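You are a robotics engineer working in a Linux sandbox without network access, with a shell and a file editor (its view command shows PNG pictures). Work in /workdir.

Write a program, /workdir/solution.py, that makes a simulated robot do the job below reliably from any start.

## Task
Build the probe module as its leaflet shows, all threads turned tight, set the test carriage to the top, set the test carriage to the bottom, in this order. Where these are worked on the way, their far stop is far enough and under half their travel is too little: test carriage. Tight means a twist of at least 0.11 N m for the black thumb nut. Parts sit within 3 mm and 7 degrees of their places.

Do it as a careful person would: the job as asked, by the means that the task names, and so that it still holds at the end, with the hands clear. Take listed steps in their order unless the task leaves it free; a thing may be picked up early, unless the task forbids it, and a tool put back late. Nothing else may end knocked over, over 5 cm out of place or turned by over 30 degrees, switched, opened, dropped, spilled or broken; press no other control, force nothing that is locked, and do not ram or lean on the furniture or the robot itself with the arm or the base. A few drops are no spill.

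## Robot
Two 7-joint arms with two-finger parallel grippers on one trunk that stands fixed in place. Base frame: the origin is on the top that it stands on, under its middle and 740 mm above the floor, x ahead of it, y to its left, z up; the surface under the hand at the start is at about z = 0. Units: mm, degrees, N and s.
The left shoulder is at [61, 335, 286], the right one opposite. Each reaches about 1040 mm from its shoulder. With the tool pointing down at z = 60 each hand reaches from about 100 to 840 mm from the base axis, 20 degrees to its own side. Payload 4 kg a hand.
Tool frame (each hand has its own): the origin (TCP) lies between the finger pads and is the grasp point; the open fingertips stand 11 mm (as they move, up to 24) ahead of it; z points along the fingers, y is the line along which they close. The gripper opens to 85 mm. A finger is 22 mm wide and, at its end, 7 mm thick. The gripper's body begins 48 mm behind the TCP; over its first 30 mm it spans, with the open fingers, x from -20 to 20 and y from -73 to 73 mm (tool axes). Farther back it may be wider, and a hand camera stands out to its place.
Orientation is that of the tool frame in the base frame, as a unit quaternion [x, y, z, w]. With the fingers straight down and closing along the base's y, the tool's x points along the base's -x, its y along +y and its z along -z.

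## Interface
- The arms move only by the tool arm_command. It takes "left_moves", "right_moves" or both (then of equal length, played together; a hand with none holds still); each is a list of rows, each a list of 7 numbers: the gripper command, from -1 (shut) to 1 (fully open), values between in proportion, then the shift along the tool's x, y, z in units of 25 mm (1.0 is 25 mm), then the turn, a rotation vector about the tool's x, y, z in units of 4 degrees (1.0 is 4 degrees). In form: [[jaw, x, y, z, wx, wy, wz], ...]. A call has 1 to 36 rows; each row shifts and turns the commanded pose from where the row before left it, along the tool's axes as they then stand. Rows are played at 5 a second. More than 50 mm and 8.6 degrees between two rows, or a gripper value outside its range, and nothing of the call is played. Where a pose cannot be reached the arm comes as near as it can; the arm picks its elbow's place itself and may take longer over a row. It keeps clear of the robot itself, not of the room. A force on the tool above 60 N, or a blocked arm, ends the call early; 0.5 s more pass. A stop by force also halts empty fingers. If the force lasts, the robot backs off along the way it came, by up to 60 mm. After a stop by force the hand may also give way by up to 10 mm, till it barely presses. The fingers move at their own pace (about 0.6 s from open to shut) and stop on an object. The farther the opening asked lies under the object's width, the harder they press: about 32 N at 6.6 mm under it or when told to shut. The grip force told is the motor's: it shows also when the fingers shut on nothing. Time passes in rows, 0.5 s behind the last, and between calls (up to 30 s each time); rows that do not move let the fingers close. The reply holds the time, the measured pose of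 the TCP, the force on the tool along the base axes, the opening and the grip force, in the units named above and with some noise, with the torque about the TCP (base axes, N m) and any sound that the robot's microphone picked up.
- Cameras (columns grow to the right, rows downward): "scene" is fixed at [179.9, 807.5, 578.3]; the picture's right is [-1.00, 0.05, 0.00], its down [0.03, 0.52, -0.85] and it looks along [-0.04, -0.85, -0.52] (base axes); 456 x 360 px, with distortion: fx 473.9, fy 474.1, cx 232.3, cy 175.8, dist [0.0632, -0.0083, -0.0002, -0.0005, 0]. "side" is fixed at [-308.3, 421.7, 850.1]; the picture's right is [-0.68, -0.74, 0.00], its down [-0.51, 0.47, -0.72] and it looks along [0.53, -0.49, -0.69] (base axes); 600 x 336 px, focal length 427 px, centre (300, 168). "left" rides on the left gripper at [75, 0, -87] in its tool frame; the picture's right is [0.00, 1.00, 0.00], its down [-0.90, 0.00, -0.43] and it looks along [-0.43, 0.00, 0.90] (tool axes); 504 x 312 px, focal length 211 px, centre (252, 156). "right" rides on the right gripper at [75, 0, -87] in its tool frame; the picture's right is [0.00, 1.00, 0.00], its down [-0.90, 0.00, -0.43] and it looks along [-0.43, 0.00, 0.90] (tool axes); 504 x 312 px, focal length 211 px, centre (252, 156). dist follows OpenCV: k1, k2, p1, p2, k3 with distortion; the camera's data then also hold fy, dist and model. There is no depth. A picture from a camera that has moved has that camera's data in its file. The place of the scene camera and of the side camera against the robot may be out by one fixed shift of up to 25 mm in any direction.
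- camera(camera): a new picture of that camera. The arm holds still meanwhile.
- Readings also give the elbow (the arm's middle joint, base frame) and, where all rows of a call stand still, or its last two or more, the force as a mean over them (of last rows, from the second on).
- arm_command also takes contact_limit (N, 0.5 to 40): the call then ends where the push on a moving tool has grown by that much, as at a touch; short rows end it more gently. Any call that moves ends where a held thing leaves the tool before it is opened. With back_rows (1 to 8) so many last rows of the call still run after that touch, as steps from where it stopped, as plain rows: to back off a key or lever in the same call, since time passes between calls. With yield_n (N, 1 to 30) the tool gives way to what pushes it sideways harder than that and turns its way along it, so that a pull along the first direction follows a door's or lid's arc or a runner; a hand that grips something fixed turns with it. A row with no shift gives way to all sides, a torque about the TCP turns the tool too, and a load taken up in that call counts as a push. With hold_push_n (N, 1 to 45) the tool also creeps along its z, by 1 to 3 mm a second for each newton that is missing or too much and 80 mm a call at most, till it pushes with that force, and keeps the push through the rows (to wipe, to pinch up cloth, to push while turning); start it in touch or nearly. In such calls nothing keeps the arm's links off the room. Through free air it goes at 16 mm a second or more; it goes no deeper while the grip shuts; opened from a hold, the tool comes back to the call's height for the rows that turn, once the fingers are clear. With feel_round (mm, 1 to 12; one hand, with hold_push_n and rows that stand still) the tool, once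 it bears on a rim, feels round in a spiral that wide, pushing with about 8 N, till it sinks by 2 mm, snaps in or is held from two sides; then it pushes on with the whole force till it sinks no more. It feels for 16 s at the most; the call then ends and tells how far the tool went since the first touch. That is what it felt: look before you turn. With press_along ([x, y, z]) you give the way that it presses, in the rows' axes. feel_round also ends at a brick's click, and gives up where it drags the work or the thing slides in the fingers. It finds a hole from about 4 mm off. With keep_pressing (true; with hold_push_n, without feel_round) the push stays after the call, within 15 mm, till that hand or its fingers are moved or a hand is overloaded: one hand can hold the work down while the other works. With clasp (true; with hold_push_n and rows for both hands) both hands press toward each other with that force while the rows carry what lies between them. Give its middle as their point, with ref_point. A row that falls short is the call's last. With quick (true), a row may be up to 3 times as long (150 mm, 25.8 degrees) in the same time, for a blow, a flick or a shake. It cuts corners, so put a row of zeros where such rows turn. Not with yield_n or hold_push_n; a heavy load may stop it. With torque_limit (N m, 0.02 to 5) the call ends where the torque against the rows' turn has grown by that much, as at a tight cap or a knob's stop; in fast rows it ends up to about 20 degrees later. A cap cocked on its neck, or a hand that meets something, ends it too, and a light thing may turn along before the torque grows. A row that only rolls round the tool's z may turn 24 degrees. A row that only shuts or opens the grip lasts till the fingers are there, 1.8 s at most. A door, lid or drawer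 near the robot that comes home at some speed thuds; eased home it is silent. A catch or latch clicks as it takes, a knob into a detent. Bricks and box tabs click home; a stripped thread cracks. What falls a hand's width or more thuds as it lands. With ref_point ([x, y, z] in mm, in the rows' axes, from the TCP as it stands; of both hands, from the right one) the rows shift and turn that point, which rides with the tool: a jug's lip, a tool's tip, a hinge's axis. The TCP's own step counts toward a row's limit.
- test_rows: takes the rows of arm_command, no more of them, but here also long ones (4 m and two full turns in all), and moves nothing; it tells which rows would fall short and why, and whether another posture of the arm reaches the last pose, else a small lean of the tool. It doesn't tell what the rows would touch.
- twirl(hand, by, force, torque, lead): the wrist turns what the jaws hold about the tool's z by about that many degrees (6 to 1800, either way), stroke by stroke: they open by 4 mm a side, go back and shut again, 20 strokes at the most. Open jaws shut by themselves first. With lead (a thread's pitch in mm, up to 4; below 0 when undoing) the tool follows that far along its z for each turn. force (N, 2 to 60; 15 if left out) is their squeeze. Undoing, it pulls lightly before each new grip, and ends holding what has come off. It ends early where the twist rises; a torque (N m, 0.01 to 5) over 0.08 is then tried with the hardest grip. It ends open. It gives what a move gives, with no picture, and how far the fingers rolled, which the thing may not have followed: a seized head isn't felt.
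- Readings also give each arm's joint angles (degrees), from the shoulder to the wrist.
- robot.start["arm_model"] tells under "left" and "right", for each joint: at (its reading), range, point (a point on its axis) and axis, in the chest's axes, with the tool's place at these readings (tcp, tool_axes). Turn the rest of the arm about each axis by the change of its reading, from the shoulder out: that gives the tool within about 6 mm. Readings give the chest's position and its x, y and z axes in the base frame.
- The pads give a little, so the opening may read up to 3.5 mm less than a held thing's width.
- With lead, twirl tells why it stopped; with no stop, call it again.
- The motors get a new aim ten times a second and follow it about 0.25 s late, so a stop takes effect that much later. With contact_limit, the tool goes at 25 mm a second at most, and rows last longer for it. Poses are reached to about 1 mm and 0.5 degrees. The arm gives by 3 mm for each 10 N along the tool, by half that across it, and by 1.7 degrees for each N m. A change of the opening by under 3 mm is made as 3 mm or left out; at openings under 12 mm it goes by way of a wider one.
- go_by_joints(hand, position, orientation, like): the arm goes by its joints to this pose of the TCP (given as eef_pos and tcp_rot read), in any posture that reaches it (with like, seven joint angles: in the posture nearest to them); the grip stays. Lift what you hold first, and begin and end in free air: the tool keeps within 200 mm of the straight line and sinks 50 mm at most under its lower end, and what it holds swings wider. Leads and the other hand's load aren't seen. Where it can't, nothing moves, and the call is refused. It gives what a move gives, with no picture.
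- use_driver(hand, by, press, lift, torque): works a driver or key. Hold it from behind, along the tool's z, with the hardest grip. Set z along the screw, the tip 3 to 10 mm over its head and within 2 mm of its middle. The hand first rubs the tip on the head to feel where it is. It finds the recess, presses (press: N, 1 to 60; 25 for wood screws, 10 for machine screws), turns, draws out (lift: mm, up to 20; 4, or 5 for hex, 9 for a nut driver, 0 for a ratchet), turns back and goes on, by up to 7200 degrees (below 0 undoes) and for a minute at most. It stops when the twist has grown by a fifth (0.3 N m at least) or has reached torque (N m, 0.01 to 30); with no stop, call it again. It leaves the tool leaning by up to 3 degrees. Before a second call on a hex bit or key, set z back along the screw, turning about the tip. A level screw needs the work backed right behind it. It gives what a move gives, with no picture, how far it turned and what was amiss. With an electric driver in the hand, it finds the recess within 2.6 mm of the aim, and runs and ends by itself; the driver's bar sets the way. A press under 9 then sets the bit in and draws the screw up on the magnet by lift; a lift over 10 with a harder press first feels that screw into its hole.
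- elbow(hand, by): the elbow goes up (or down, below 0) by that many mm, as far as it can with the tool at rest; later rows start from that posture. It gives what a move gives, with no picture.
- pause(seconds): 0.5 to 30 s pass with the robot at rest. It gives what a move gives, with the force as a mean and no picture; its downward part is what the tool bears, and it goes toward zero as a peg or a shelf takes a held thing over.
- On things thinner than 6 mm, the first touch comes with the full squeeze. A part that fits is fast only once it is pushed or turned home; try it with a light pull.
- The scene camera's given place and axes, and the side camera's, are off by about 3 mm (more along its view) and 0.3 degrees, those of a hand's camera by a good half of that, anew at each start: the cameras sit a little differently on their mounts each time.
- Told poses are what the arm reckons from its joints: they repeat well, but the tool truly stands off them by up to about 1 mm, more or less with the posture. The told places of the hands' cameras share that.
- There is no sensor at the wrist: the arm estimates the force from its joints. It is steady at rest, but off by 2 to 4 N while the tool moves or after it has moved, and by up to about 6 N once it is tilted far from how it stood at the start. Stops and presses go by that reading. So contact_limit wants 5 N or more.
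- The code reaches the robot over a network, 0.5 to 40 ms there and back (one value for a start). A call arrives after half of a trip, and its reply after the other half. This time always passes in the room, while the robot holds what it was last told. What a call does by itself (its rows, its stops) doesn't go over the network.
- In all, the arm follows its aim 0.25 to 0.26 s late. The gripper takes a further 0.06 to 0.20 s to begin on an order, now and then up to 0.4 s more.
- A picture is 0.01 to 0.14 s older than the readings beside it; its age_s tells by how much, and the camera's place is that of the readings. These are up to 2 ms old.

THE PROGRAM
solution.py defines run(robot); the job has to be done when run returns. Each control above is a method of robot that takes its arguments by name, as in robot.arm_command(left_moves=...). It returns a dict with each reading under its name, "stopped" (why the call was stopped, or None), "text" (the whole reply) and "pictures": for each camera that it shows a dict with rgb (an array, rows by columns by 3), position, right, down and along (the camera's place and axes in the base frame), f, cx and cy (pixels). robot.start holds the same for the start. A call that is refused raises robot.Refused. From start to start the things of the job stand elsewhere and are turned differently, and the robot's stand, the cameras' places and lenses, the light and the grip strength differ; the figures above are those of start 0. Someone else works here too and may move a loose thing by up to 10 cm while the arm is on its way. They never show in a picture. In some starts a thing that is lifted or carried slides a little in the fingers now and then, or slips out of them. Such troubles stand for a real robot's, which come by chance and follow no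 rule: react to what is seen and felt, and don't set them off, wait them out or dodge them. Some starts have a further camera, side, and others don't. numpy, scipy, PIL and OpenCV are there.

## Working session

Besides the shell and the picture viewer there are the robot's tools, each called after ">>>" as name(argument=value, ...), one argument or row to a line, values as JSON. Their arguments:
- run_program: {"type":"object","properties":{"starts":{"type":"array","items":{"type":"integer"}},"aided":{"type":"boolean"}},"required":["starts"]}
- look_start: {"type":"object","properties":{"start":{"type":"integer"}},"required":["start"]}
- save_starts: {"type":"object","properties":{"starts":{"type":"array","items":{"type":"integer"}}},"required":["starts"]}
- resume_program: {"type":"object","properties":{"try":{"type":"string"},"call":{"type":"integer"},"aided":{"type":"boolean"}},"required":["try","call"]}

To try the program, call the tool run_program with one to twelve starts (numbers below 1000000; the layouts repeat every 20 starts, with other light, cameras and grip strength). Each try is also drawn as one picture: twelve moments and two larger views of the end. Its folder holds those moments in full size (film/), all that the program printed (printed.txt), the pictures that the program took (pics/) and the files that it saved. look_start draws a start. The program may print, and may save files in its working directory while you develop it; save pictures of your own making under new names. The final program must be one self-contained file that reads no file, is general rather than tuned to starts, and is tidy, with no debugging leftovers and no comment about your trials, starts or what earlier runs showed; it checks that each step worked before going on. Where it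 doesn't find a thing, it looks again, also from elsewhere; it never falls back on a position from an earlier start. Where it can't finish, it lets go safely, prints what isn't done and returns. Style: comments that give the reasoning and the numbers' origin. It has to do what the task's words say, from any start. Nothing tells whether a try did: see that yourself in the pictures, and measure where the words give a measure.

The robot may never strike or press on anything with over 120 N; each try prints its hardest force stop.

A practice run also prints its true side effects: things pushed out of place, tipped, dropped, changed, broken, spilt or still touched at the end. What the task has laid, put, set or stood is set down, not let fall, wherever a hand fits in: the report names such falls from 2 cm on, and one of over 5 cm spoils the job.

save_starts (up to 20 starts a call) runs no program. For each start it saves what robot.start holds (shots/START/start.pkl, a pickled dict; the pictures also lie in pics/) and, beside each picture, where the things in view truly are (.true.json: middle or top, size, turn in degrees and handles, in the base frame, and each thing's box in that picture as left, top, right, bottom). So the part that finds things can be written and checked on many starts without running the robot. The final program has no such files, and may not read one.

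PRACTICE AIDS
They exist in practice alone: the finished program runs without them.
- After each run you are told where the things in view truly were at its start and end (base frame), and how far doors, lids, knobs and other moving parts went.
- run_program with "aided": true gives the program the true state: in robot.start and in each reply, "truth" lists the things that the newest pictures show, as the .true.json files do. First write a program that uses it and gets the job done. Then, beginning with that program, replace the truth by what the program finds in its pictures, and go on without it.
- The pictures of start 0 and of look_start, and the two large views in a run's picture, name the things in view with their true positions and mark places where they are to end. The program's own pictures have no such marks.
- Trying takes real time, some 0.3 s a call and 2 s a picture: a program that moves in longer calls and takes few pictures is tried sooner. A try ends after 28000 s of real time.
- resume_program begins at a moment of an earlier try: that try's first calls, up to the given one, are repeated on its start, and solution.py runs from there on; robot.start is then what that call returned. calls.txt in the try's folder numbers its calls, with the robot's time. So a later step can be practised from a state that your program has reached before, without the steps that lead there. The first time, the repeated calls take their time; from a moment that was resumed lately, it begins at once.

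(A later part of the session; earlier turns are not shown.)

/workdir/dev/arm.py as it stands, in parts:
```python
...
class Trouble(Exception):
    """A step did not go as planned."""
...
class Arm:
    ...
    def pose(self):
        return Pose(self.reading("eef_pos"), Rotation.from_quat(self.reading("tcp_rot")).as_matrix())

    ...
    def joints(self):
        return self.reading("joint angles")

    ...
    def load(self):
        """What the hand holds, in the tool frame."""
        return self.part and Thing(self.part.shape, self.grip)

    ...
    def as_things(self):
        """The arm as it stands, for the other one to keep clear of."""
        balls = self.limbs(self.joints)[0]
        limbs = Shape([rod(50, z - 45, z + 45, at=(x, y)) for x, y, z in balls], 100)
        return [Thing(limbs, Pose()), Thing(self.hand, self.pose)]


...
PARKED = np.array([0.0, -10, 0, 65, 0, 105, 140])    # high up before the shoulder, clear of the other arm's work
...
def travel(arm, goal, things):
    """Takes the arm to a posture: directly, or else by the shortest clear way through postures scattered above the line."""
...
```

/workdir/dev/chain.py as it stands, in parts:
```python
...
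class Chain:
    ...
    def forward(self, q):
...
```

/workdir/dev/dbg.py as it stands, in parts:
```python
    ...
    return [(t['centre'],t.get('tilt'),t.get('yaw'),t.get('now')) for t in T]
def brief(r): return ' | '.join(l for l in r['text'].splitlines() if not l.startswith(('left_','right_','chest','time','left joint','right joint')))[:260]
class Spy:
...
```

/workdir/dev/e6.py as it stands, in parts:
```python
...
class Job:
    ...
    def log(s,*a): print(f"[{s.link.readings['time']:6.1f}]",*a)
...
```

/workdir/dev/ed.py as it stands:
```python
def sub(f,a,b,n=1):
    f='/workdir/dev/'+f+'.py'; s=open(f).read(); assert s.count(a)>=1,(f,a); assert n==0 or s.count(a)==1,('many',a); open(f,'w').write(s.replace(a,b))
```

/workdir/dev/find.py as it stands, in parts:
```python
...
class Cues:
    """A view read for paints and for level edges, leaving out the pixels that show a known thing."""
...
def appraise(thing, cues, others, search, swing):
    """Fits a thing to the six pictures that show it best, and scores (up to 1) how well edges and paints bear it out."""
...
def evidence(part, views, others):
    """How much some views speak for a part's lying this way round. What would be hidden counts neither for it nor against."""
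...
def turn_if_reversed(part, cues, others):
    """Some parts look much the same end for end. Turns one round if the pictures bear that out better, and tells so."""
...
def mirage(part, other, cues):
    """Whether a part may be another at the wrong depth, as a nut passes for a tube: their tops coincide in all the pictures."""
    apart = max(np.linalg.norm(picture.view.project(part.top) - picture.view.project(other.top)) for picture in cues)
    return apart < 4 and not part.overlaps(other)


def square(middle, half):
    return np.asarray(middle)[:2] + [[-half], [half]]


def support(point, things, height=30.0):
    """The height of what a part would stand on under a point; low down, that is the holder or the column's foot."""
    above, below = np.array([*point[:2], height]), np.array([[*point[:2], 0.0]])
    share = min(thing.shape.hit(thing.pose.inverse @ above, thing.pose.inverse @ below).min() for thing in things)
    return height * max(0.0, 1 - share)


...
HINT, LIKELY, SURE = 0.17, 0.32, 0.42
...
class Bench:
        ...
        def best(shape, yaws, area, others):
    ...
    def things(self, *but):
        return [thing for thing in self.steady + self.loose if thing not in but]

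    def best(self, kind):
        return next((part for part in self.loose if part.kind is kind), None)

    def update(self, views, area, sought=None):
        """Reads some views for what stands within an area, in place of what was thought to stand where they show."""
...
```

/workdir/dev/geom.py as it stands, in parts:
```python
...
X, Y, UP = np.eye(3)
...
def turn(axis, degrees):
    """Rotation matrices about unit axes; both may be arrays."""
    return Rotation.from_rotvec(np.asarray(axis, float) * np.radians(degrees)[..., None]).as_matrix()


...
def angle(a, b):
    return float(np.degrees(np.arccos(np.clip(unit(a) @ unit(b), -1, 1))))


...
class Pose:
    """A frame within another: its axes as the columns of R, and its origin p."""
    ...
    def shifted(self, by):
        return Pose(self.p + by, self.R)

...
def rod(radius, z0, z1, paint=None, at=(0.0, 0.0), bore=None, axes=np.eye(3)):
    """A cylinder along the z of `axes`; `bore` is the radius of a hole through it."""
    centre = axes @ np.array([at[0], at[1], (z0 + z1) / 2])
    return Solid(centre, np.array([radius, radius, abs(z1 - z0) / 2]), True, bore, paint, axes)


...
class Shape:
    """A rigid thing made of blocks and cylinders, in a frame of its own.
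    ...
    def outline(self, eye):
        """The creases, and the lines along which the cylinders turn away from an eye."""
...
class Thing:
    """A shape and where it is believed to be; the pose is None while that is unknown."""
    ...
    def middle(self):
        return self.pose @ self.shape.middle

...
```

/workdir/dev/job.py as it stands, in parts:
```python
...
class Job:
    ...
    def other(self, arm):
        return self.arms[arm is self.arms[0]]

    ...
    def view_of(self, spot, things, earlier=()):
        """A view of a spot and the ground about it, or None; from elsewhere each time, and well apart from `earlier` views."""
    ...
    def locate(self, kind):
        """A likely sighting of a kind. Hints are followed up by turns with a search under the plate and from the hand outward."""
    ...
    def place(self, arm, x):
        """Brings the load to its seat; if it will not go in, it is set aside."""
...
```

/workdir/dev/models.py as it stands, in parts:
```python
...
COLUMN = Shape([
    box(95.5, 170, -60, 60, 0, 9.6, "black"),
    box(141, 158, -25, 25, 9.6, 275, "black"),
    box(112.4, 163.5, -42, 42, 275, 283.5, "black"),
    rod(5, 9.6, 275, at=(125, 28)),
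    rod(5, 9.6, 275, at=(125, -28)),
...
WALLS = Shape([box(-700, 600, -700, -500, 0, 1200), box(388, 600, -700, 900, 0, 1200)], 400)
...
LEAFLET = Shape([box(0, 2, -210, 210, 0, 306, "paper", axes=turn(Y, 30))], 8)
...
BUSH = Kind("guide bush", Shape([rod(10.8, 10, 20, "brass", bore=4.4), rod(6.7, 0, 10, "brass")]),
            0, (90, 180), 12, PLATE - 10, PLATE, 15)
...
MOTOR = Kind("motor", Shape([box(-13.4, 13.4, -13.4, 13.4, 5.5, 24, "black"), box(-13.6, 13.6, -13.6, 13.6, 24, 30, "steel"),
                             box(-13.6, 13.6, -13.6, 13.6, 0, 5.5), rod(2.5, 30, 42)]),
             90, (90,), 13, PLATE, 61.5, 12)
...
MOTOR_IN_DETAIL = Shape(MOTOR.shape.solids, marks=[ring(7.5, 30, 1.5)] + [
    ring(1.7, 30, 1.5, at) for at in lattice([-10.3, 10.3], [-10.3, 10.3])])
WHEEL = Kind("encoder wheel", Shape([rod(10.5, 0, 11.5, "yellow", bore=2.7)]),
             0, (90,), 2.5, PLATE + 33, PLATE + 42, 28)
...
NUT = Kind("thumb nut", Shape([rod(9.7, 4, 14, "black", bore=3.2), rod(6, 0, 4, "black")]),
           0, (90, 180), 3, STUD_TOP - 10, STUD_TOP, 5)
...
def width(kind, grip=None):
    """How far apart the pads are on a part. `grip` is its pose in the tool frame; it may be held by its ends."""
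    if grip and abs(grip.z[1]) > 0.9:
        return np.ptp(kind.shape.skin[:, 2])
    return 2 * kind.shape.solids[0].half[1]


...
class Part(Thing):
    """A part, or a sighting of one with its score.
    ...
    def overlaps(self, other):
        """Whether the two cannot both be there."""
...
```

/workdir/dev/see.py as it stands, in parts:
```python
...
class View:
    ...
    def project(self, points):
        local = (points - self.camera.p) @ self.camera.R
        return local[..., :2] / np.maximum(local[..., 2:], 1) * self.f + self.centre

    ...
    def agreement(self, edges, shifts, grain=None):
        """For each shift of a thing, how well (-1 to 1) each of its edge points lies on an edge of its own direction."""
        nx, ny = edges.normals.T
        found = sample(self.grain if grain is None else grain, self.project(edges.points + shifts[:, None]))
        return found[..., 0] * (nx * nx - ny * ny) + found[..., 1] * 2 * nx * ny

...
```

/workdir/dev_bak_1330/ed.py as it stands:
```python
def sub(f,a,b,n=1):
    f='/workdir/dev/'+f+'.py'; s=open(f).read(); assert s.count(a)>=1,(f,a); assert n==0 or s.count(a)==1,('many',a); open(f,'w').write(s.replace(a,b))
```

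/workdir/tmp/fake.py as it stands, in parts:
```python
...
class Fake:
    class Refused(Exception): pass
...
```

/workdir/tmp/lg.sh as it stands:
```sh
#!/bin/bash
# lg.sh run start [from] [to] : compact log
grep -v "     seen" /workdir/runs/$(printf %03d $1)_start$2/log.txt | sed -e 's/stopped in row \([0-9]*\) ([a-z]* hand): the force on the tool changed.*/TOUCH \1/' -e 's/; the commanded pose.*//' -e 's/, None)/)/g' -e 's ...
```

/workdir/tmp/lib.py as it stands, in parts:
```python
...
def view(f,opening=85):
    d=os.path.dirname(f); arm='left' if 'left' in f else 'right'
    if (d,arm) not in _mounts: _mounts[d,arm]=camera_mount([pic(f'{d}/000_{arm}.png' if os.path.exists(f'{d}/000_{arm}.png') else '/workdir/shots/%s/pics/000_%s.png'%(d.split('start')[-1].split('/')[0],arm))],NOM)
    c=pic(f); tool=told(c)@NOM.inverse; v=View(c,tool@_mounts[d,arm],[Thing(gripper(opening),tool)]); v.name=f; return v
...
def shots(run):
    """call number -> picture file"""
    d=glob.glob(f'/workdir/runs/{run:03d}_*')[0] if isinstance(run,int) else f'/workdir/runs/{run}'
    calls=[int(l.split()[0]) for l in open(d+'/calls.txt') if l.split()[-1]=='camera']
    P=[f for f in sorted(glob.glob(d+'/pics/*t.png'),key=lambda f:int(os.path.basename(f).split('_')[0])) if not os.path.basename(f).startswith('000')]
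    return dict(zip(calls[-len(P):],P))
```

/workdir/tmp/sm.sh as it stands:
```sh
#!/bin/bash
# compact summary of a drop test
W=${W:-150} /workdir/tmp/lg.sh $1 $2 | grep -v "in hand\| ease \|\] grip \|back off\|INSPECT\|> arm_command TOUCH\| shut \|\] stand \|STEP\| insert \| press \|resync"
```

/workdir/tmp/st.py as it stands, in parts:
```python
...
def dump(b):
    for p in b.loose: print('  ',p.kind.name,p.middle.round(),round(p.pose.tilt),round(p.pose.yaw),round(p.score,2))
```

```bash
cd /workdir; W=165 tmp/sm.sh 39 36
```

```text
0#0] CASE {'steps': [[4, 'q'], [5, 'u'], [9, 'u'], [6, 'f']]}
33#15] nudge [-0.1 -0.3 6.1] [-3.6 -0.8 5.3]
33#16] > arm_command the left tool went since the first touch: [-0.6, 0.5, -6.5] | stopped in row 3 (left hand): it sank and bears again, or is held from two sides
36#16] feel [-0.6 0.1 -0.3] [0.9 -0.5 2. ]
43#23] FLIP encoder wheel 90 25
52#30] near 0.71 [0.22 0. 0.03 0.04 0.2 ] [0.74] [229.9 -180.3 5.7] 0.0 78.0 [([232, -180, 6], 0, 78.0)]
60#37] ASIDE [236. 194. 21.] 60 65 [8. 56. 37. 129. -50. 88. -160.]
73#43] ASIDE [236. 194. 21.] 60 65 [8. 56. 37. 129. -50. 88. -160.]
78#45] down [-0.1 0.2 -0.6] [-0.6 -1.9 -0.5]
83#49] FLIP encoder wheel 180 25
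97#56] ends 0 -1 [(0.004, 46, 244), (0.011, 39, 179)]
97#56] near 0.74 [] [0.78] [225. 175.3 10.4] 90.0 62.5 [([225, 176, 11], 90, -30.0)]
105#63] ASIDE [234. 191. 22.] 60 65 [-59. 75. -62. 127. 12. 48. 110.]
114#68] ASIDE [234. 191. 22.] 60 65 [-59. 75. -62. 127. 12. 48. 110.]
119#70] down [-0.3 -0.3 0.7] [-1.8 -1.3 -0.3]
151#95] FOUND encoder wheel [-120.1 119.5 7.1] 2 0 0.74 foot 1.0 level 2 next 0.74 [224.9 174.5 7.1] []
151#95] ends 0 0 [(0.002, 15, 278), (0.004, 31, 238), (0.006, 53, 240), (0.002, 55, 240)]
151#95] PLAN encoder wheel [224.9 174.5 5.8] 0 0 0.74 right yaw -30 lean 0 open 35 cost 7.4 tipped None [72. 38. -0. 82. 0. 59. 78.] []
176#101] PLAN encoder wheel [224.9 174.5 5.8] 0 0 0.74 right yaw -30 lean 0 open 35 cost 1.1 tipped None [72. 38. -0. 82. 0. 59. 78.] []
178#103] ends -1 0 [(0.002, 19, 236), (0.004, 26, 170)]
178#103] near 0.88 [] [0.89] [225.8 175.2 5.7] 180.0 -180.0 []
179#104] PLAN encoder wheel [225.8 175.2 5.7] 180 -180 0.74 right yaw 75 lean 25 open 35 cost 13.5 tipped 90 [46. 27. -33. 121. 53. 16. 134.] []
184#107] PLAN encoder wheel [225.8 175.2 5.7] 180 -180 0.74 right yaw 75 lean 25 open 35 cost 12.8 tipped 90 [46. 27. -33. 121. 53. 16. 134.] []
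187#109] ends 0 0 [(0.003, 43, 238), (0.005, 51, 174)]
187#109] near 0.87 [] [0.88] [225.2 174.8 5.7] 180.0 -180.0 []
195#116] ASIDE [242. 175. 22.] 180 65 [81. 64. -34. 91. 86. 98. -154.]
213#120] ASIDE [242. 175. 22.] 180 65 [81. 64. -34. 91. 86. 98. -154.]
218#122] down [0.1 -0.2 -1. ] [3.3 -2.1 4.8]
223#126] PLAN encoder wheel [265. 175.1 10.3] 90 0 0.42 right yaw 180 lean 25 open 35 cost 9.4 tipped 0 [51. 56. -0. 53. -19. 87. -48.] [([265, 175, 103], 90, 90.0)]
232#130] PLAN encoder wheel [265. 175.1 10.3] 90 0 0.42 right yaw 180 lean 25 open 35 cost 8.0 tipped 0 [51. 56. -0. 53. -19. 87. -48.] [([264, 182, 10], 90, 91.0)]
234#132] ends 2 0 [(0.214, 46, 241), (0.408, 39, 176)]
234#132] near 0.84 [] [0.84] [265. 181.5 10.3] 90.0 -0.4 [([264, 182, 10], 90, 91.0)]
243#139] ASIDE [247. 175. 23.] 180 65 [81. 63. -34. 91. 87. 97. -154.]
254#144] ASIDE [247. 175. 23.] 180 65 [81. 63. -34. 91. 87. 97. -154.]
259#146] down [-0.1 0.1 0.5] [2. -3.8 3.2]
264#150] PLAN encoder wheel [265. 175.1 5.8] 0 74 0.42 right yaw 110 lean 0 open 35 cost 6.0 tipped None [68. 40. -0. 79. 0. 61. -138.] [([265, 174, 96], 1, 74.0)]
272#154] PLAN encoder wheel [265. 175.1 5.8] 0 74 0.42 right yaw 110 lean 0 open 35 cost 3.8 tipped None [68. 40. -0. 79. 0. 61. -138.] [([265, 175, 6], 0, 74.0)]
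274#156] ends 2 0 [(0.339, 19, 235), (0.397, 26, 171)]
274#156] near 0.71 [] [0.68] [264.7 174.5 5.8] 0.0 74.0 [([265, 175, 6], 0, 74.0)]
283#163] PLACE encoder wheel yaw -9 cost 7.6 [55. 37. -0. 79. 0. 64. 115.]
318#181] touch [0.1 -0.2 0.2] [0.5 -1.1 2.6]
318#182] > arm_command heard: snap
320#182] pressed [0.1 -0.3 -1.2] [-4. -7.5 27.1]
327#189] CHECK encoder wheel [0.7 0. 0. ] 0.67 0.66 else [0. 0. 7.5] 0.18 [-0.1 -0.2 -0.1] right -30 [366.8 55.1 94.2] [([366, 56, 94], 0, -46.0)]
327#189] DONE encoder wheel [([366, 56, 94], 0, -46.0)]
327#189] FLIP thumb nut 90 25
339#196] near 0.84 [0.1 0.01 0.06 0.05] [0.83] [327.7 -184.8 7. ] 0.0 54.0 [([326, -184, 7], 0, 54.0)]
348#203] ASIDE [244. 175. 21.] 180 65 [81. 64. -34. 91. 86. 98. -154.]
359#207] ASIDE [244. 175. 21.] 180 65 [81. 64. -34. 91. 86. 98. -154.]
365#209] down [-0.1 -0.5 -1.2] [4.9 -3.3 2.5]
370#213] FLIP thumb nut 180 25
380#219] ends 138 113 []
380#219] near 0.74 [] [0.75] [265. 175. 9.4] 90.0 0.6 [([265, 176, 10], 90, 90.0)]
388#226] ASIDE [247. 175. 21.] -180 65 [81. 64. -34. 91. 87. 97. -154.]
400#231] ASIDE [247. 175. 21.] -180 65 [81. 64. -34. 91. 87. 97. -154.]
405#233] down [-0.3 0.2 -1.2] [4.6 -4.2 4.9]
442#253] FOUND thumb nut [-80.7 119.4 6.2] 179 0 0.68 foot -1.0 level 1 next 0.08 [264.3 174.4 6.2] []
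442#253] ends 245 205 []
442#253] PLAN thumb nut [264.3 174.4 7. ] 180 0 0.68 right yaw 180 lean 55 open 33 cost 21.5 tipped 90 [81. 68. -50. 88. 85. 105. -156.] []
464#259] PLAN thumb nut [264.3 174.4 7. ] 180 0 0.68 right yaw 180 lean 55 open 33 cost 18.9 tipped 90 [81. 68. -50. 88. 85. 105. -156.] []
466#261] ends 130 102 []
466#261] near 0.69 [] [0.69] [264.1 174.1 7. ] 180.0 -0.0 []
475#268] ASIDE [243. 175. 27.] 180 35 [54. 55. 0. 64. -28. 84. -45.]
484#272] ASIDE [243. 175. 27.] 180 35 [54. 55. 0. 64. -28. 84. -45.]
490#274] down [-0. 0.1 -0.6] [-1.7 2.1 0.8]
495#278] PLAN thumb nut [225. 175. 9.7] 90 0 0.42 right yaw 0 lean 25 open 33 cost 10.8 tipped 0 [69. 46. -42. 89. 57. 73. 49.] [([225, 175, 103], 90, 90.0)]
502#282] PLAN thumb nut [225. 175. 9.7] 90 0 0.42 right yaw 0 lean 25 open 33 cost 12.5 tipped 0 [69. 46. -42. 89. 57. 73. 49.] [([240, 180, 7], 0, 67.0)]
505#284] near 0.19 [] [0.36] [231. 179.7 9.7] 90.0 0.9 [([240, 180, 7], 0, 67.0)]
536#300] FOUND thumb nut [-51.1 1.4 135.9] 3 0 0.06 foot 128.6 level 0 next 0.0 [293.9 56.4 135.9] [([317, -9, 7], 0, 14.0)]
536#300] PLAN thumb nut [240.2 179.3 7. ] 0 0 0.83 right yaw 44 lean 0 open 33 cost 2.1 tipped None [70. 39. -0. 80. 0. 61. 154.] [([240, 180, 7], 0, 67.0)]
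549#304] PLAN thumb nut [240. 179.3 7. ] 0 0 0.86 right yaw 39 lean 0 open 33 cost 0.9 tipped None [70. 39. -0. 80. 0. 61. 148.] [([240, 180, 7], 0, 67.0)]
552#306] near 0.84 [0.19 0.01 0.13 0.06] [0.82] [240. 179.4 7. ] 0.0 0.0 [([240, 180, 7], 0, 67.0)]
560#313] PLACE thumb nut yaw -6 cost 1.7 [53. 40. -0. 74. 0. 66. 121.]
575#325] DONE thumb nut [([394, 55, 154], 0, 22.0)]
575#325] FLIP spacer tube 90 45
590#332] near 0.32 [0.02 0. 0.06 0.05] [0.44] [333.7 -313. 29. ] 0.0 -169.0 [([333, -313, 29], 0, -169.0)]
619#352] FOUND spacer tube [43.2 -85. 28.3] 0 0 0.61 foot -0.8 level 1 next 0.35 [388.2 -30. 28.3] [([388, -30, 29], 0, -103.0)]
619#352] PLAN spacer tube [388.2 -30. 29. ] 0 0 0.61 right yaw 75 lean 0 open 29 cost 8.7 tipped None [63. 28. 30. 99. -16. 58. -132.] [([388, -30, 29], 0, -103.0)]
654#356] PLAN spacer tube [388.2 -30. 29. ] 0 0 0.61 right yaw 75 lean 0 open 29 cost 7.6 tipped None [63. 28. 30. 99. -16. 58. -132.] [([388, -30, 29], 0, -103.0)]
662#358] near 0.64 [] [0.6] [387.6 -30.7 29. ] 0.0 0.0 [([388, -30, 29], 0, -103.0)]
671#365] PLACE spacer tube yaw 0 cost 14.3 [53. 38. -0. 72. 0. 70. 127.]
693#374] nudge [-0.2 0.1 80.5] [0. -3.1 7.7]
693#375] > arm_command the right tool went since the first touch: [0.2, -0.1, 0]
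710#375] feel [0. -0. 80.5] [1.6 -3. 7. ]
712#378] > arm_command the right tool went since the first touch: [-0.2, 0.3, -0.1]
729#378] feel [-0.2 0.3 80.4] [-1.8 -2.4 7.9]
734#384] PLACE spacer tube yaw 0 cost 8.0 [44. 27. 0. 91. -0. 62. 136.]
745#393] nudge [-0. 0.2 80.3] [-0.7 -1.6 6.9]
745#394] > arm_command the right tool went since the first touch: [0, 0.3, -0.1]
762#394] feel [-0. 0.4 80.2] [-1. -3.2 8.8]
763#397] > arm_command the right tool went since the first touch: [0.2, -0.2, -0.1]
780#397] feel [0.2 0.3 80.1] [0.9 -1.4 7.1]
786#403] PLACE spacer tube yaw -30 cost 9.4 [44. 27. 0. 91. -0. 62. 106.]
797#412] nudge [0.3 0.2 80.2] [-0.9 -3.1 7.2]
797#413] > arm_command the right tool went since the first touch: [-0.2, 0.6, -0.1]
814#413] feel [0.2 0.8 80.1] [1.4 -2.3 7.5]
815#416] > arm_command the right tool went since the first touch: [-0.4, 0.5, -0.1]
832#416] feel [-0.2 1.2 80. ] [1. -5.5 8.2]
838#422] ASIDE [385. -145. 58.] -61 0 [30. 21. 0. 114. -0. 45. 90.]
844#427] ASIDE [385. -145. 58.] -61 0 [30. 21. 0. 114. -0. 45. 90.]
849#429] down [0.2 -0.1 -0.5] [1.3 0.1 0.8]
854#433] TROUBLE the spacer tube would not go into its place
855#434] PLAN spacer tube [385. -145. 29.] 0 -136 0.42 right yaw -58 lean 0 open 29 cost 4.8 tipped None [30. 18. 0. 111. -0. 51. 92.] [([385, -145, 119], 0, 122.0)]
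859#437] PLAN spacer tube [385. -145. 29.] 0 -136 0.42 right yaw -58 lean 0 open 29 cost 4.7 tipped None [30. 18. 0. 111. -0. 51. 92.] [([385, -145, 29], 0, 122.0)]
863#439] near 0.6 [] [0.52] [385.6 -145. 29. ] 0.0 -136.0 [([385, -145, 29], 0, 122.0)]
871#446] PLACE spacer tube yaw -27 cost 9.7 [44. 27. 0. 91. -0. 62. 108.]
882#455] nudge [-0.1 -0.1 80.6] [0.4 -3.2 7.2]
882#456] > arm_command the right tool went since the first touch: [0.1, 0.5, -0.1]
899#456] feel [-0. 0.4 80.5] [0.3 -1.8 8.4]
900#459] > arm_command the right tool went since the first touch: [0.1, -0.2, -0.1]
917#459] feel [0.4 0.6 80.2] [1.7 -3.5 7. ]
923#465] PLACE spacer tube yaw -27 cost 9.4 [44. 27. 0. 91. -0. 62. 108.]
934#474] nudge [0.1 0.3 80.4] [-0.7 -2.6 6.1]
934#475] > arm_command the right tool went since the first touch: [0.2, 0.1, -0.1]
951#475] feel [0.3 0.4 80.4] [-0.7 -3.7 8.9]
952#478] > arm_command the right tool went since the first touch: [0.1, 0.1, -0.1]
969#478] feel [0.4 0.5 80.3] [-0.4 -3.5 8.7]
975#484] PLACE spacer tube yaw -28 cost 9.4 [44. 27. 0. 91. -0. 62. 108.]
986#493] nudge [0.5 0.2 80. ] [0.2 -2.6 8. ]
986#494] > arm_command the right tool went since the first touch: [0.3, -0.3, -0.1]
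1002#494] feel [0.7 -0.1 79.9] [1.3 -1.7 8.4]
1004#497] > arm_command the right tool went since the first touch: [-0.2, 0.4, -0.1]
1021#497] feel [0.4 0.3 79.8] [0.7 -4.6 7.5]
1026#503] ASIDE [385. -145. 58.] -25 0 [29. 21. 0. 114. -0. 45. 125.]
1031#507] ASIDE [385. -145. 58.] -25 0 [29. 21. 0. 114. -0. 45. 125.]
1037#509] down [0.2 0.3 -0.2] [-0.3 -0.3 1.1]
1042#513] TROUBLE the spacer tube would not go into its place
1043#514] PLAN spacer tube [385. -145. 29.] 0 -103 0.42 right yaw -28 lean 0 open 29 cost 4.8 tipped None [30. 18. 0. 111. -0. 51. 123.] [([385, -145, 120], 0, 156.0
1047#517] PLAN spacer tube [385. -145. 29.] 0 -103 0.42 right yaw -28 lean 0 open 29 cost 4.7 tipped None [30. 18. 0. 111. -0. 51. 123.] [([385, -145, 29], 0, 156.0)
1051#519] near 0.69 [] [0.66] [385.9 -144.7 29. ] 0.0 -103.0 [([385, -145, 29], 0, 156.0)]
1059#526] PLACE spacer tube yaw -30 cost 9.9 [44. 27. 0. 91. -0. 62. 106.]
1070#535] nudge [0.2 0.4 80.4] [0.7 -2.4 5.7]
1070#536] > arm_command the right tool went since the first touch: [-0.8, 1.4, -0.1]
1087#536] feel [-0.6 1.9 80.4] [-0.4 -1.1 7.9]
1088#539] > arm_command the right tool went since the first touch: [-0.4, 1.4, -0.1]
1105#539] feel [-0.9 3.1 80.2] [2. -1.7 8.3]
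1111#545] PLACE spacer tube yaw -30 cost 9.6 [44. 27. 0. 91. -0. 62. 106.]
1122#554] nudge [0.5 0. 80.2] [0.9 -2.1 7.3]
1122#555] > arm_command the right tool went since the first touch: [0, 0.3, -0.1]
1138#555] feel [0.5 0.2 80.1] [0.6 -3.9 6.8]
1138#556] FAILED spacer tube practice: too many calls
1142#558] ASIDE [386. -146. 59.] -48 0 [29. 21. 0. 114. -0. 45. 103.]
1146#562] ASIDE [386. -146. 59.] -48 0 [29. 21. 0. 114. -0. 45. 103.]
1151#564] down [0.1 -0. -0.6] [1.5 -2. 1.4]
```

```bash
cd /workdir; sed -i "s/'time','left joint'/'time','head pan','left joint'/" dev/dbg.py; sed -i 's/grep -v "in hand/grep -v "> [a-z_]* head pan\\|in hand/' tmp/sm.sh; W=175 tmp/sm.sh 39 28 | awk -F'[#\\]]' '$2>=213 && $2<=340'
```

```text
373#213] ASIDE [240. -84. 58.] -30 65 [1. 50. -19. 108. -31. 75. 153.]
378#215] down [-0.5 0. 0.2] [0.4 2.6 0.8]
383#219] PLAN plunger [224.8 -74.9 28. ] 0 150 0.42 right yaw 54 lean 0 open 32 cost 4.6 tipped None [13. 17. -53. 121. 17. 50. 158.] [([225, -75, 118], 2, 93.0)]
388#222] PLAN plunger [224.8 -74.9 28. ] 0 150 0.42 right yaw 54 lean 0 open 32 cost 3.5 tipped None [13. 17. -53. 121. 17. 50. 158.] [([224, -74, 28], 0, 93.0)]
390#224] near 0.66 [] [0.63] [224. -75.8 28. ] 0.0 150.0 [([224, -74, 28], 0, 93.0)]
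399#231] PLACE plunger yaw 9 cost 6.5 [17. 21. -39. 106. 16. 58. 126.]
422#246] CHECK plunger [0. 0. 0.] 0.51 0.51 else [-0.7 0. 3. ] 0.17 [-0.9 0.8 -0.1] right -30 [320.4 3.5 58.4] [([321, 4, 59], 0, 48.0)]
422#246] DONE plunger [([321, 4, 59], 0, 48.0)]
422#246] FLIP spring 90 25
429#251] near 0.72 [0.05 0.08 0.07] [0.48] [304. 46.9 17. ] 0.0 0.0 [([305, 46, 17], 0, 162.0)]
438#258] ASIDE [356. -121. 23.] -30 65 [-3. 61. -17. 85. -24. 88. 150.]
448#263] ASIDE [356. -121. 23.] -30 65 [-3. 61. -17. 85. -24. 88. 150.]
448#264] > arm_command the right forearm leant on something, up to 15 N | head pan, tilt: [-13.2, 61.7]
451#265] > arm_command the right wrist leant on something, up to 11 N | head pan, tilt: [-13.2, 61.7] | TOUCH 9
453#265] down [0.3 0.1 2.5] [-1.5 2.7 1.5]
484#287] FOUND spring [0.9 -119.4 6.6] 90 -31 0.7 foot 0.3 level 1 next 0.66 [345.9 -114.4 6.6] [([346, -114, 6], 90, -121.0)]
484#287] PLAN spring [345.9 -114.4 6.1] 90 -31 0.7 right yaw 149 lean 25 open 26 cost 10.1 tipped 0 [14. 35. 0. 98. -19. 66. -34.] [([346, -114, 6], 90, -121.0)]
498#291] PLAN spring [345.9 -114.4 6.1] 90 -31 0.7 none [([346, -114, 6], 90, -121.0)]
525#305] FOUND spring [1.1 -120.1 5.1] 88 147 0.73 foot -1.5 level 1 next 0.71 [346.1 -115.1 5.1] [([346, -114, 6], 90, -121.0)]
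525#305] PLAN spring [346.1 -115.1 6.1] 90 147 0.73 right yaw -33 lean 25 open 26 cost 11.6 tipped 0 [69. 23. 0. 122. 35. 46. 51.] [([346, -114, 6], 90, -121.0)]
542#309] PLAN spring [346.1 -115.1 6.1] 90 147 0.73 none [([346, -114, 6], 90, -121.0)]
542#309] CLEAR spring [334. -108. 17.]
555#314] near 0.32 [0.05 0.09 0.06] [0.37] [335.9 -110.3 17. ] 0.0 0.0 [([346, -114, 6], 90, -121.0)]
594#338] FOUND spring [13.6 -114.5 16.6] 14 121 0.16 foot -1.4 level 0 next 0.15 [358.6 -109.5 16.6] [([352, -105, 6], 90, 61.0)]
594#338] PLAN spring [351.5 -105.5 6.1] 90 -30 0.54 right yaw 150 lean 25 open 26 cost 11.1 tipped 0 [15. 36. 0. 97. -19. 67. -35.] [([352, -105, 6], 90, 61.0)]
```

View /workdir/runs/039_start28/film.png

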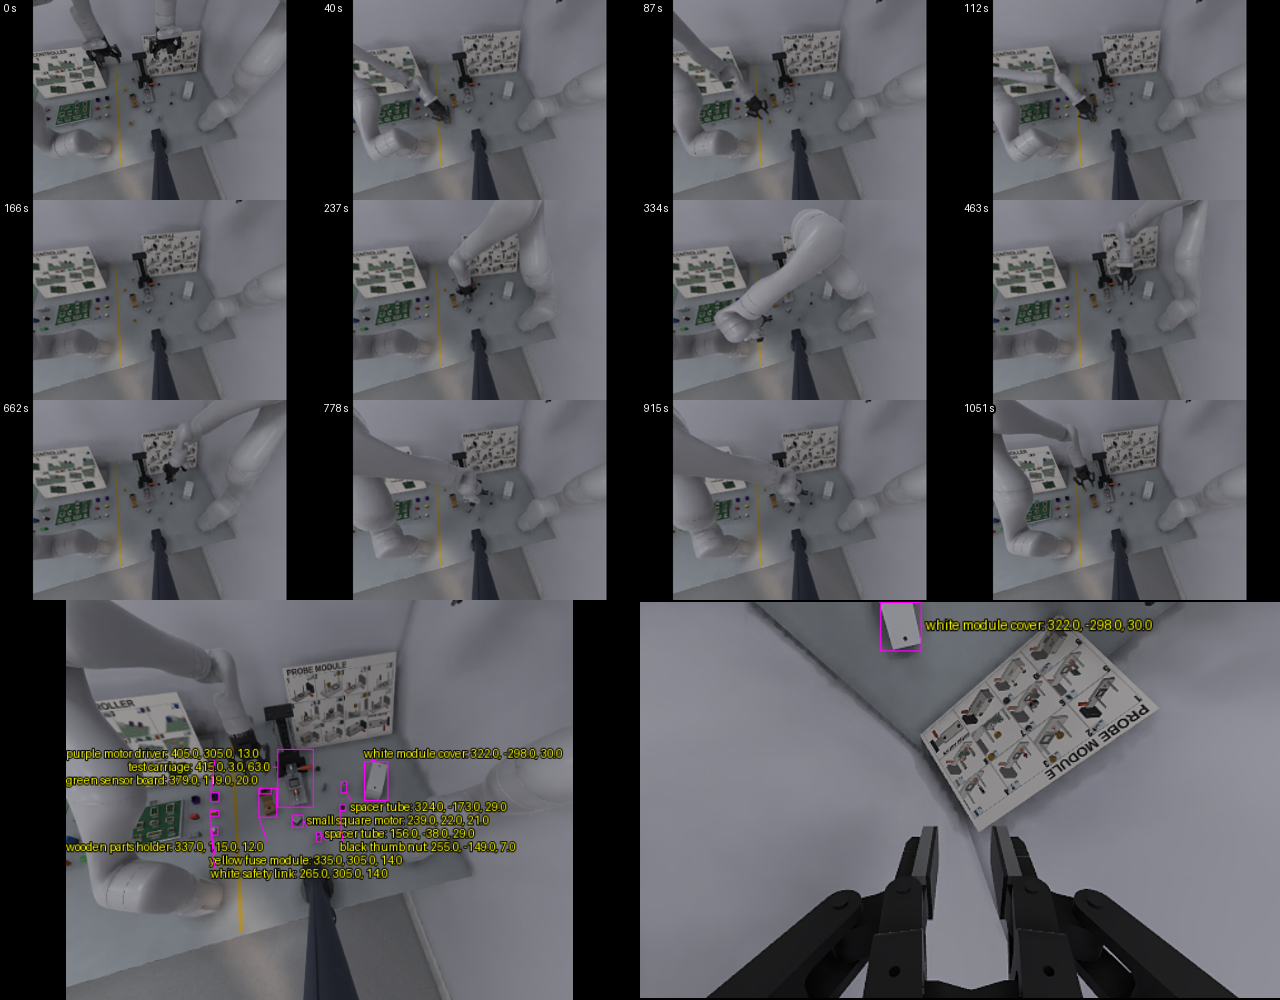

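```bash
cd /workdir/tmp; export OMP_NUM_THREADS=1; sed -n 54,64p ../runs/039_start28/calls.txt | cut -c1-200; grep -h -B1 "REFUSED" ../runs/0[2-3]*/log.txt | cut -c1-170 | tail -40; cat > t99.py <<'E'
from fake import *
np.set_printoptions(precision=0,suppress=True,linewidth=170)
F=Fake(28); ch=F.ch['left']
q0=np.array([6,29,0,122,-23,61,-19.])
for g in ([58,59,56,112,-38,98,-153],[9,48,-20,110,-9,74,157],[-32,59,-55,122,5,57,123],[-11,61,-54,109,11,74,129],[-40,80,-79,122,29,65,91]):
    Q=np.linspace(q0,g,9); p,R=ch.forward(Q)[:2]; print(p[0],p[-1],p[:,2],np.array([S.angle(r[:,2],-S.UP) for r in R]))
print(ch.range.T)
E
python t99.py
```

```text
54 93.5 s arm_command
55 94.6 s arm_command
56 94.6 s camera
57 95.7 s arm_command
58 96.7 s arm_command
59 97.7 s arm_command
60 98.7 s arm_command
61 102.5 s go_by_joints
62 106.0 s go_by_joints
63 106.9 s arm_command
64 107.0 s camera
[   4.9    0 #2]   REFUSED go_by_joints it found no way there; nothing moved
--
[   5.0    0 #2]   REFUSED go_by_joints it found no way there; nothing moved
--
[ 415.8  162 #230] ASIDE [ 187. -152.   32.] -30 65 [  41.   62.   53.  122.  -46.  102. -153.]
[ 415.8  162 #230]   REFUSED go_by_joints it found no way there; nothing moved
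--
[  94.6   17 #56] ASIDE [202. 165.  27.] 0 55 [  58.   59.   56.  112.  -38.   98. -153.]
[  94.6   17 #56]   REFUSED go_by_joints it found no way there; nothing moved
--
[  95.7   17 #57] ASIDE [202. 165.  27.] 0 55 [  9.  48. -20. 110.  -9.  74. 157.]
[  95.7   17 #57]   REFUSED go_by_joints it found no way there; nothing moved
--
[  96.7   17 #58] ASIDE [200. 173.  27.] 30 55 [-32.  59. -55. 122.   5.  57. 123.]
[  96.7   17 #58]   REFUSED go_by_joints it found no way there; nothing moved
--
[  97.7   18 #59] ASIDE [202. 165.  27.] 0 55 [-11.  61. -54. 109.  11.  74. 129.]
[  97.7   18 #59]   REFUSED go_by_joints it found no way there; nothing moved
--
[1039.6  340 #493] ASIDE [234. 181.  20.] 60 65 [  10.   56.   37.  130.  -52.   88. -160.]
[1039.6  340 #493]   REFUSED go_by_joints it found no way there; nothing moved
[259. 201. 127.] [201. 165. 114.] [127. 122. 119. 117. 115. 114. 114. 114. 114.] [35. 40. 44. 48. 51. 53. 55. 55. 55.]
[259. 201. 127.] [201. 167. 114.] [127. 124. 122. 120. 119. 117. 116. 115. 114.] [35. 38. 40. 43. 46. 48. 50. 53. 55.]
[259. 201. 127.] [201. 175. 117.] [127. 117. 110. 106. 104. 104. 106. 111. 117.] [35. 39. 43. 46. 49. 51. 53. 54. 55.]
[259. 201. 127.] [205. 163. 117.] [127. 122. 118. 116. 115. 115. 115. 116. 117.] [35. 40. 44. 47. 50. 52. 54. 54. 54.]
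[259. 201. 127.] [198. 175. 117.] [127. 113. 107. 104. 103. 104. 105. 109. 117.] [35. 42. 49. 54. 57. 58. 58. 57. 55.]
[[-175. -126. -175.    2. -175. -117. -175.]
 [ 175.  126.  175.  145.  175.  117.  175.]]
```

```bash
cd /workdir/tmp; export OMP_NUM_THREADS=1; sed -n 50,70p lib.py; cat > t100.py <<'E'
# evidence for the right and the wrong way round, on near views of bush, nut and motor
import sys,re,os
from lib import *
class DBG: ripples=[]
K={'guide bush':BUSH,'thumb nut':NUT,'motor':MOTOR}
def tally(part,views):
    s=n=0
    for v in views:
        e=v.outline(Thing(MOTOR_IN_DETAIL,part.pose) if part.kind is MOTOR else part,[])
        if len(e.points): a=v.agreement(e,np.zeros((1,3)))[0]; s+=a.sum(); n+=len(a)
    return s,n
for d in sorted(glob.glob('/workdir/runs/'+sys.argv[1])):
    if not os.path.exists(d+'/log.txt'): continue
    try: sh=shots(os.path.basename(d))
    except Exception as e: print(d,e); continue
    kind=None
    for l in open(d+'/log.txt'):
        m=re.search(r'\] (?:PLAN|FLIP) ([a-z ]+?) [\[\d]',l)
        if m: kind=K.get(m[1])
        m=re.search(r'#(\d+)\] +near ([\d.]+) .*\[ *([-\d.]+) +([-\d.]+) +([-\d.]+) *\] ([-\d.]+) ([-\d.]+) \[(?:\(\[(.*?)\], (\d+))?',l)
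        if m and kind and float(m[2])>.5:
            c=int(m[1]); cs=sorted(k for k in sh if k<=c+5); i=min(range(len(cs)),key=lambda i:abs(cs[i]-c))
            views=[view(sh[k],round(width(kind))+14) for k in cs[i-1:i+1]]
            mid=np.array([float(m[j]) for j in(3,4,5)]); tilt,yaw=float(m[6]),float(m[7]); R=turn(UP,yaw)@turn(Y,tilt)
            p=Part(kind,Pose(mid-R@kind.shape.middle,R)); cues=[Cues(v,[]) for v in views]; sc=appraise(p,cues,[],3,0)
            if sc<.45: continue
            r=Part(kind,p.pose@Pose(2*p.shape.centre[0],turn(X,180)))
            if not p.lying: r.pose=r.pose.shifted((p.foot-r.foot)*UP)
            appraise(r,cues,[],1.6,0); a,b=tally(p,views),tally(r,views)
            print(os.path.basename(d),c,kind.name,'tilt',round(tilt),'true',m[9],*[f'| {a[0]-t*a[1]:.0f} {b[0]-t*b[1]:.0f}' for t in(.15,.3,.4)])
E
python t100.py '03[5-9]*' | cut -c1-110
```

```text
    P=[f for f in sorted(glob.glob(d+'/pics/*t.png'),key=lambda f:int(os.path.basename(f).split('_')[0])) if not os.path.basename(f).startswith('000')]
    return dict(zip(calls[-len(P):],P))
036_start24 116 motor tilt 90 true 90 | 204 232 | 139 139 | 95 77
036_start24 234 motor tilt 143 true 139 | 147 113 | 96 32 | 62 -22
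036_start24 295 motor tilt 0 true 0 | 255 116 | 175 65 | 121 32
036_start26 7 guide bush tilt 0 true 0 | 138 129 | 108 89 | 88 62
037_start29 224 thumb nut tilt 0 true 0 | 114 97 | 88 61 | 70 37
038_start30 28 guide bush tilt 0 true 0 | 139 130 | 108 89 | 88 63
038_start30 108 guide bush tilt 0 true 0 | 122 69 | 89 30 | 66 4
038_start30 159 guide bush tilt 0 true 180 | 120 46 | 90 8 | 70 -18
038_start31 223 motor tilt 90 true 90 | 217 191 | 129 133 | 71 94
038_start31 249 motor tilt 0 true 0 | 231 116 | 150 66 | 97 32
038_start31 491 guide bush tilt 0 true 0 | 146 144 | 116 104 | 96 77
038_start31 519 guide bush tilt 0 true 0 | 138 121 | 108 81 | 88 54
039_start28 8 guide bush tilt 0 true 0 | 159 81 | 123 42 | 100 16
039_start28 49 guide bush tilt 90 true 90 | 146 103 | 113 64 | 91 38
039_start28 75 guide bush tilt 180 true 0 | 139 122 | 108 98 | 88 82
039_start28 81 guide bush tilt 0 true 0 | 148 116 | 116 77 | 94 51
039_start28 87 guide bush tilt 180 true 0 | 141 124 | 110 100 | 90 84
039_start28 93 guide bush tilt 0 true 0 | 149 122 | 116 83 | 95 58
039_start28 125 guide bush tilt 0 true 0 | 129 106 | 99 65 | 79 38
039_start36 196 thumb nut tilt 0 true 0 | 128 108 | 101 73 | 82 50
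039_start36 219 thumb nut tilt 90 true 90 | 113 140 | 86 104 | 68 81
039_start36 261 thumb nut tilt 180 true None | 130 102 | 94 75 | 70 57
039_start36 306 thumb nut tilt 0 true 0 | 121 103 | 95 67 | 77 43
```

```bash
cd /workdir; cat > /tmp/e.py <<'E'
from ed import sub
sub('find','''def turn_if_reversed(part, cues, others):
    """Some parts look much the same end for end. Turns one round if the pictures bear that out better, and tells so."""
    if part.kind not in (BUSH, MOTOR, WHEEL, NUT):
        return False''','''def turn_if_reversed(part, cues, others, margin=1.0):
    """Some parts look much the same end for end. Turns one round if the pictures bear that out better by a margin."""
    if part.kind not in (BUSH, MOTOR, WHEEL, NUT):
        return''')
sub('find','''    reversed_ = evidence(rival, views, others) > evidence(part, views, others)
    if reversed_:
        part.pose = rival.pose
    return reversed_
''','''    if evidence(rival, views, others) > margin * max(evidence(part, views, others), -0.1):
        part.pose = rival.pose
''')
sub('find','''            turn_if_reversed(part, cues, others)
        foot =''','''            # From straight above, the wrong way round may fit a sixth better than the right one.
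            turn_if_reversed(part, cues, others, 1.25)
        foot =''')
sub('find','''    """Whether a part may be another at the wrong depth, as a nut passes for a tube: their tops coincide in all the pictures."""
    apart = max(np.linalg.norm(picture.view.project(part.top) - picture.view.project(other.top)) for picture in cues)
    return apart < 4 and not part.overlaps(other)
''','''    """Whether a part may be another at the wrong depth, as a nut passes for a tube, or a lying spring for a standing one."""
    def apart(a, b):
        return max(np.linalg.norm(picture.view.project(a) - picture.view.project(b)) for picture in cues)

    if other.traced and other.lying:
        return apart(part.middle, other.middle) < 8
    return other.score > part.score and apart(part.top, other.top) < 4 and not part.overlaps(other)
''')
sub('find','''            if any(other.score > part.score and mirage(part, other, cues) for other in self.sightings):''','''            if any(mirage(part, other, cues) for other in self.sightings):''')
sub('find','''    def find_fallen(self, kind, views, spot):''','''    def trace(self, kind, views, spot):
        """Reads views from several sides of a part that seems to lie at a spot, and settles how it does."""
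        self.update(views, square(spot, 120), kind)
        part = self.best(kind)
        if part and part.lying and part.score > LIKELY and np.linalg.norm(part.middle - spot) < 30:
            part.traced = True
            turn_if_reversed(part, [Cues(view, self.steady) for view in views], self.things(part))

    def find_fallen(self, kind, views, spot):''')
sub('job','''    def look_under(self, fallen):
        """Looks for a part that has fallen, from four sides: it may have come to rest on anything, at any angle."""
        bench, views = self.bench, []
        bench.sightings = [part for part in bench.sightings if part is not fallen]
        spot = np.array([*fallen.middle[:2], support(fallen.middle, bench.steady, fallen.middle[2] + 10) + 10])
        # Till it is found, it may stand up anywhere about that spot.
        shroud = Thing(Shape([rod(70, 0, spot[2] + 90)], 15), Pose(spot * [1, 1, 0]))
        for _ in range(4):
            if view := self.view_of(spot, bench.things() + [shroud], views):
                views.append(view)
        if len(views) > 1:
''','''    def views_about(self, spot):
        """Views of a spot from up to four sides. Something may stand up anywhere about it."""
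        views, shroud = [], Thing(Shape([rod(70, 0, spot[2] + 90)], 15), Pose(spot * [1, 1, 0]))
        for _ in range(4):
            if view := self.view_of(spot, self.bench.things() + [shroud], views):
                views.append(view)
        return views

    def look_under(self, fallen):
        """Looks for a part that has fallen: it may have come to rest on anything, at any angle."""
        bench = self.bench
        bench.sightings = [part for part in bench.sightings if part is not fallen]
        spot = np.array([*fallen.middle[:2], support(fallen.middle, bench.steady, fallen.middle[2] + 10) + 10])
        if len(views := self.views_about(spot)) > 1:
''')
sub('job','''            part = self.locate(kind)
            if bench.raised > 10''','''            part = self.locate(kind)
            if part.lying and not part.traced and (views := self.views_about(part.middle)):
                bench.trace(kind, views, part.middle)
                seen = []
                continue
            if bench.raised > 10''')
sub('job','''        travel(arm, posture, things + self.other(arm).as_things())
''','''        things = things + self.other(arm).as_things()
        try:
            travel(arm, posture, things)
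        except Refused:
            # The robot wants more room about itself than was reckoned. It has that at the parking place.
            for goal in ([*PARKED[:6], arm.joints[6]], [*PARKED[:6], posture[6]], posture):
                travel(arm, np.array(goal), things)
''')
sub('arm','''class Blocked(Trouble):''','''class Refused(Trouble):
    """The robot would not do as it was asked, and has not moved."""


class Blocked(Trouble):''')
sub('arm','''raise Trouble(f"{control} was refused''','''raise Refused(f"{control} was refused''')
sub('ft','''    b.fixed+=[Thing(COLUMN,b.stand),Thing(WALLS,b.stand)]+[Thing(LEAFLET,Pose([*l['centre'][:2],0],turn(UP,l['yaw']+90.))@Pose([-96.5,0,0])) for l in get('probe module leaflet')]
''','''    b.fixed+=[Thing(COLUMN,b.stand),Thing(WALLS,b.stand)]
    import json; L=json.load(open('/workdir/tmp/leaflets.json'))
    L=max(L,key=lambda l:sum(any(np.abs(np.subtract(t['centre'],c)).max()<3 for c in l['parts']) for t in T if t.get('centre')))
    b.fixed+=[Thing(LEAFLET,Pose(p,R)) for p,R in L['leaflets']]
''')
E
cd dev && PYTHONPATH=. python /tmp/e.py; cd ../tmp; cat t26.py | head -40; python - <<'E'
import pickle
d=pickle.load(open('sight3.pkl','rb')); print(type(d), d.keys() if isinstance(d,dict) else d[:2])
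E
```

```text
from lib import *
import resource
cv2.setNumThreads(1)
for n in map(int,sys.argv[1:]):
    W=world(n); V=survey(n); T=truth(n); t0=time.time()
    B=Bench(W['fixed'][2:3]+W['fixed'][5:]); B.find_stand(V); t1=time.time(); B.update(V,REACHED); pickle.dump([(p.kind.name,p.pose.p,p.pose.R,p.score) for p in B.sightings],open(f'sight{n}.pkl','wb'))
    L=B.loose; out=[]; cnt={}
    for p in L:
        if p.kind is STRANGER: continue
        cnt[p.kind.name]=cnt.get(p.kind.name,0)+1
        d=[np.linalg.norm((p.middle-x['centre'])[:2]) for x in T]; i=int(np.argmin(d)); ok=(NAMES.get(T[i]['name']) is p.kind or p.kind is HOLDER) and d[i]<5
        spare=cnt[p.kind.name]>B.wanted(p.kind)
        if not ok or spare or p.pose.tilt>3 or p.score<.36 or (p.kind is BOARD and abs(wrap(p.pose.yaw-W['holder'].yaw))>5): out.append(f"{'' if ok else 'FALSE '}{'spare ' if spare else ''}{p.kind.name} {p.middle.round().astype(int).tolist()} t{p.pose.tilt:.0f} {p.score:.2f}")
    miss=[k.name for k in NAMES.values() if cnt.get(k.name,0)<B.wanted(k)]
    print(n,(B.stand.p-W['S'].p).round(1),len(B.fixed),'strangers',sum(p.kind is STRANGER for p in L),'MISS',miss,out,round(t1-t0),round(time.time()-t1),'s',resource.getrusage(0).ru_maxrss//1000,flush=True)
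<class 'list'> [('holder', array([ 3.57000317e+02,  5.57029595e+01, -4.10426660e-04]), array([[ 8.63556210e-01,  5.04252589e-01, -2.86885023e-06],
       [-5.04252589e-01,  8.63556210e-01,  1.92717087e-06],
       [ 3.44919433e-06, -2.17595212e-07,  1.00000000e+00]]), np.float64(0.311841764930459)), ('cover', array([ 2.78706003e+02, -2.43928644e+02, -2.40523018e-03]), array([[ 9.96083645e-01,  8.84158986e-02,  7.50887769e-06],
       [-8.84158988e-02,  9.96083645e-01,  2.45109722e-05],
       [-5.31231063e-06, -2.50788827e-05,  1.00000000e+00]]), np.float64(0.6317432969555442))]
```

```bash
cd /workdir/tmp; export OMP_NUM_THREADS=1 OPENBLAS_NUM_THREADS=1; sed -i "s|^    L=B.loose; out=|    json.dump(dict(parts=[t['centre'] for t in T if t['name'] in NAMES],leaflets=[(t.pose.p.tolist(),t.pose.R.tolist()) for t in B.fixed if t.shape is LEAFLET]),open(f'leaf{n}.json','w'))\n    L=B.loose; out=|" t26.py; (timeout 570 python t26.py 0 1 2 3 4 5 6 7 8 9 > o1.txt 2>&1 & timeout 570 python t26.py 10 11 12 13 14 15 16 17 18 19 > o2.txt 2>&1; wait); cat o1.txt o2.txt | cut -c1-260; python -c "
import json,glob; json.dump([json.load(open(f)) for f in glob.glob('leaf[0-9]*.json')],open('leaflets.json','w'))"
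```

```text
0 [ 0.3  0.6 -0. ] 7 strangers 9 MISS [] ['sensor board [382, 229, 20] t0 0.33'] 9 23 s 553
1 [ 0.6  1.1 -0. ] 7 strangers 8 MISS [] ['plunger [419, 225, 8] t85 0.27'] 9 34 s 563
2 [-1.8 -0.1 -0. ] 7 strangers 8 MISS [] ['sensor board [224, 202, 20] t0 0.23'] 9 41 s 582
3 [-0.9 -0.4 -0. ] 7 strangers 9 MISS ['sensor board'] ['holder [319, 78, 12] t0 0.31'] 8 32 s 582
4 [-0.5  0.6  0. ] 7 strangers 5 MISS [] ['FALSE holder [325, 238, 12] t0 0.51', 'sensor board [368, 227, 20] t0 0.21'] 8 31 s 582
5 [-0.1 -0.5  0. ] 7 strangers 3 MISS ['sensor board'] ['FALSE holder [140, 125, 12] t0 0.49', 'encoder wheel [254, 61, 6] t0 0.26', 'FALSE spare thumb nut [510, -7, 7] t0 0.40'] 7 31 s 587
6 [-0.4  0.7  0. ] 7 strangers 11 MISS [] ['sensor board [304, 86, 20] t0 0.31'] 7 29 s 613
7 [0.3 0.2 0. ] 7 strangers 6 MISS [] ['sensor board [390, 156, 20] t0 0.26'] 7 28 s 613
8 [-0.1  0.3 -0. ] 7 strangers 9 MISS ['sensor board'] [] 7 30 s 613
9 [-0.8  0.  -0. ] 7 strangers 8 MISS [] ['sensor board [345, 176, 20] t0 0.21'] 7 30 s 613
10 [ 0.8 -0.   0. ] 7 strangers 7 MISS ['sensor board'] [] 10 42 s 571
11 [-0.  -0.5 -0. ] 7 strangers 8 MISS [] ['sensor board [328, 261, 20] t0 0.20'] 9 40 s 586
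12 [ 0.2  0.8 -0. ] 7 strangers 5 MISS [] ['FALSE thumb nut [334, 32, 7] t0 0.46', 'spacer tube [381, -241, 29] t0 0.36', 'sensor board [332, 229, 20] t0 0.24'] 9 37 s 589
13 [ 0.6  0.5 -0. ] 7 strangers 11 MISS [] ['sensor board [242, 73, 20] t0 0.28'] 7 32 s 590
14 [ 0.4  1.8 -0. ] 7 strangers 5 MISS ['sensor board'] ['spacer tube [436, -59, 29] t0 0.34', 'spacer tube [500, -186, 29] t0 0.33'] 7 29 s 590
15 [-0.3  0.  -0. ] 7 strangers 10 MISS [] ['sensor board [317, 178, 20] t0 0.18'] 7 29 s 590
16 [-0.3  0.3 -0. ] 7 strangers 5 MISS [] ['sensor board [443, 235, 20] t0 0.34'] 6 16 s 590
17 [-0.1 -0.8 -0. ] 7 strangers 5 MISS ['encoder wheel'] ['plunger [241, 217, 33] t0 0.32', 'sensor board [281, 207, 20] t0 0.20'] 7 38 s 623
18 [ 0.9 -0.7  0. ] 7 strangers 5 MISS [] ['sensor board [461, 194, 20] t0 0.25'] 7 32 s 623
19 [-0.1  0.7  0. ] 6 strangers 8 MISS [] ['holder [358, 278, 12] t0 0.34', 'sensor board [393, 251, 20] t0 0.24'] 6 31 s 623
```

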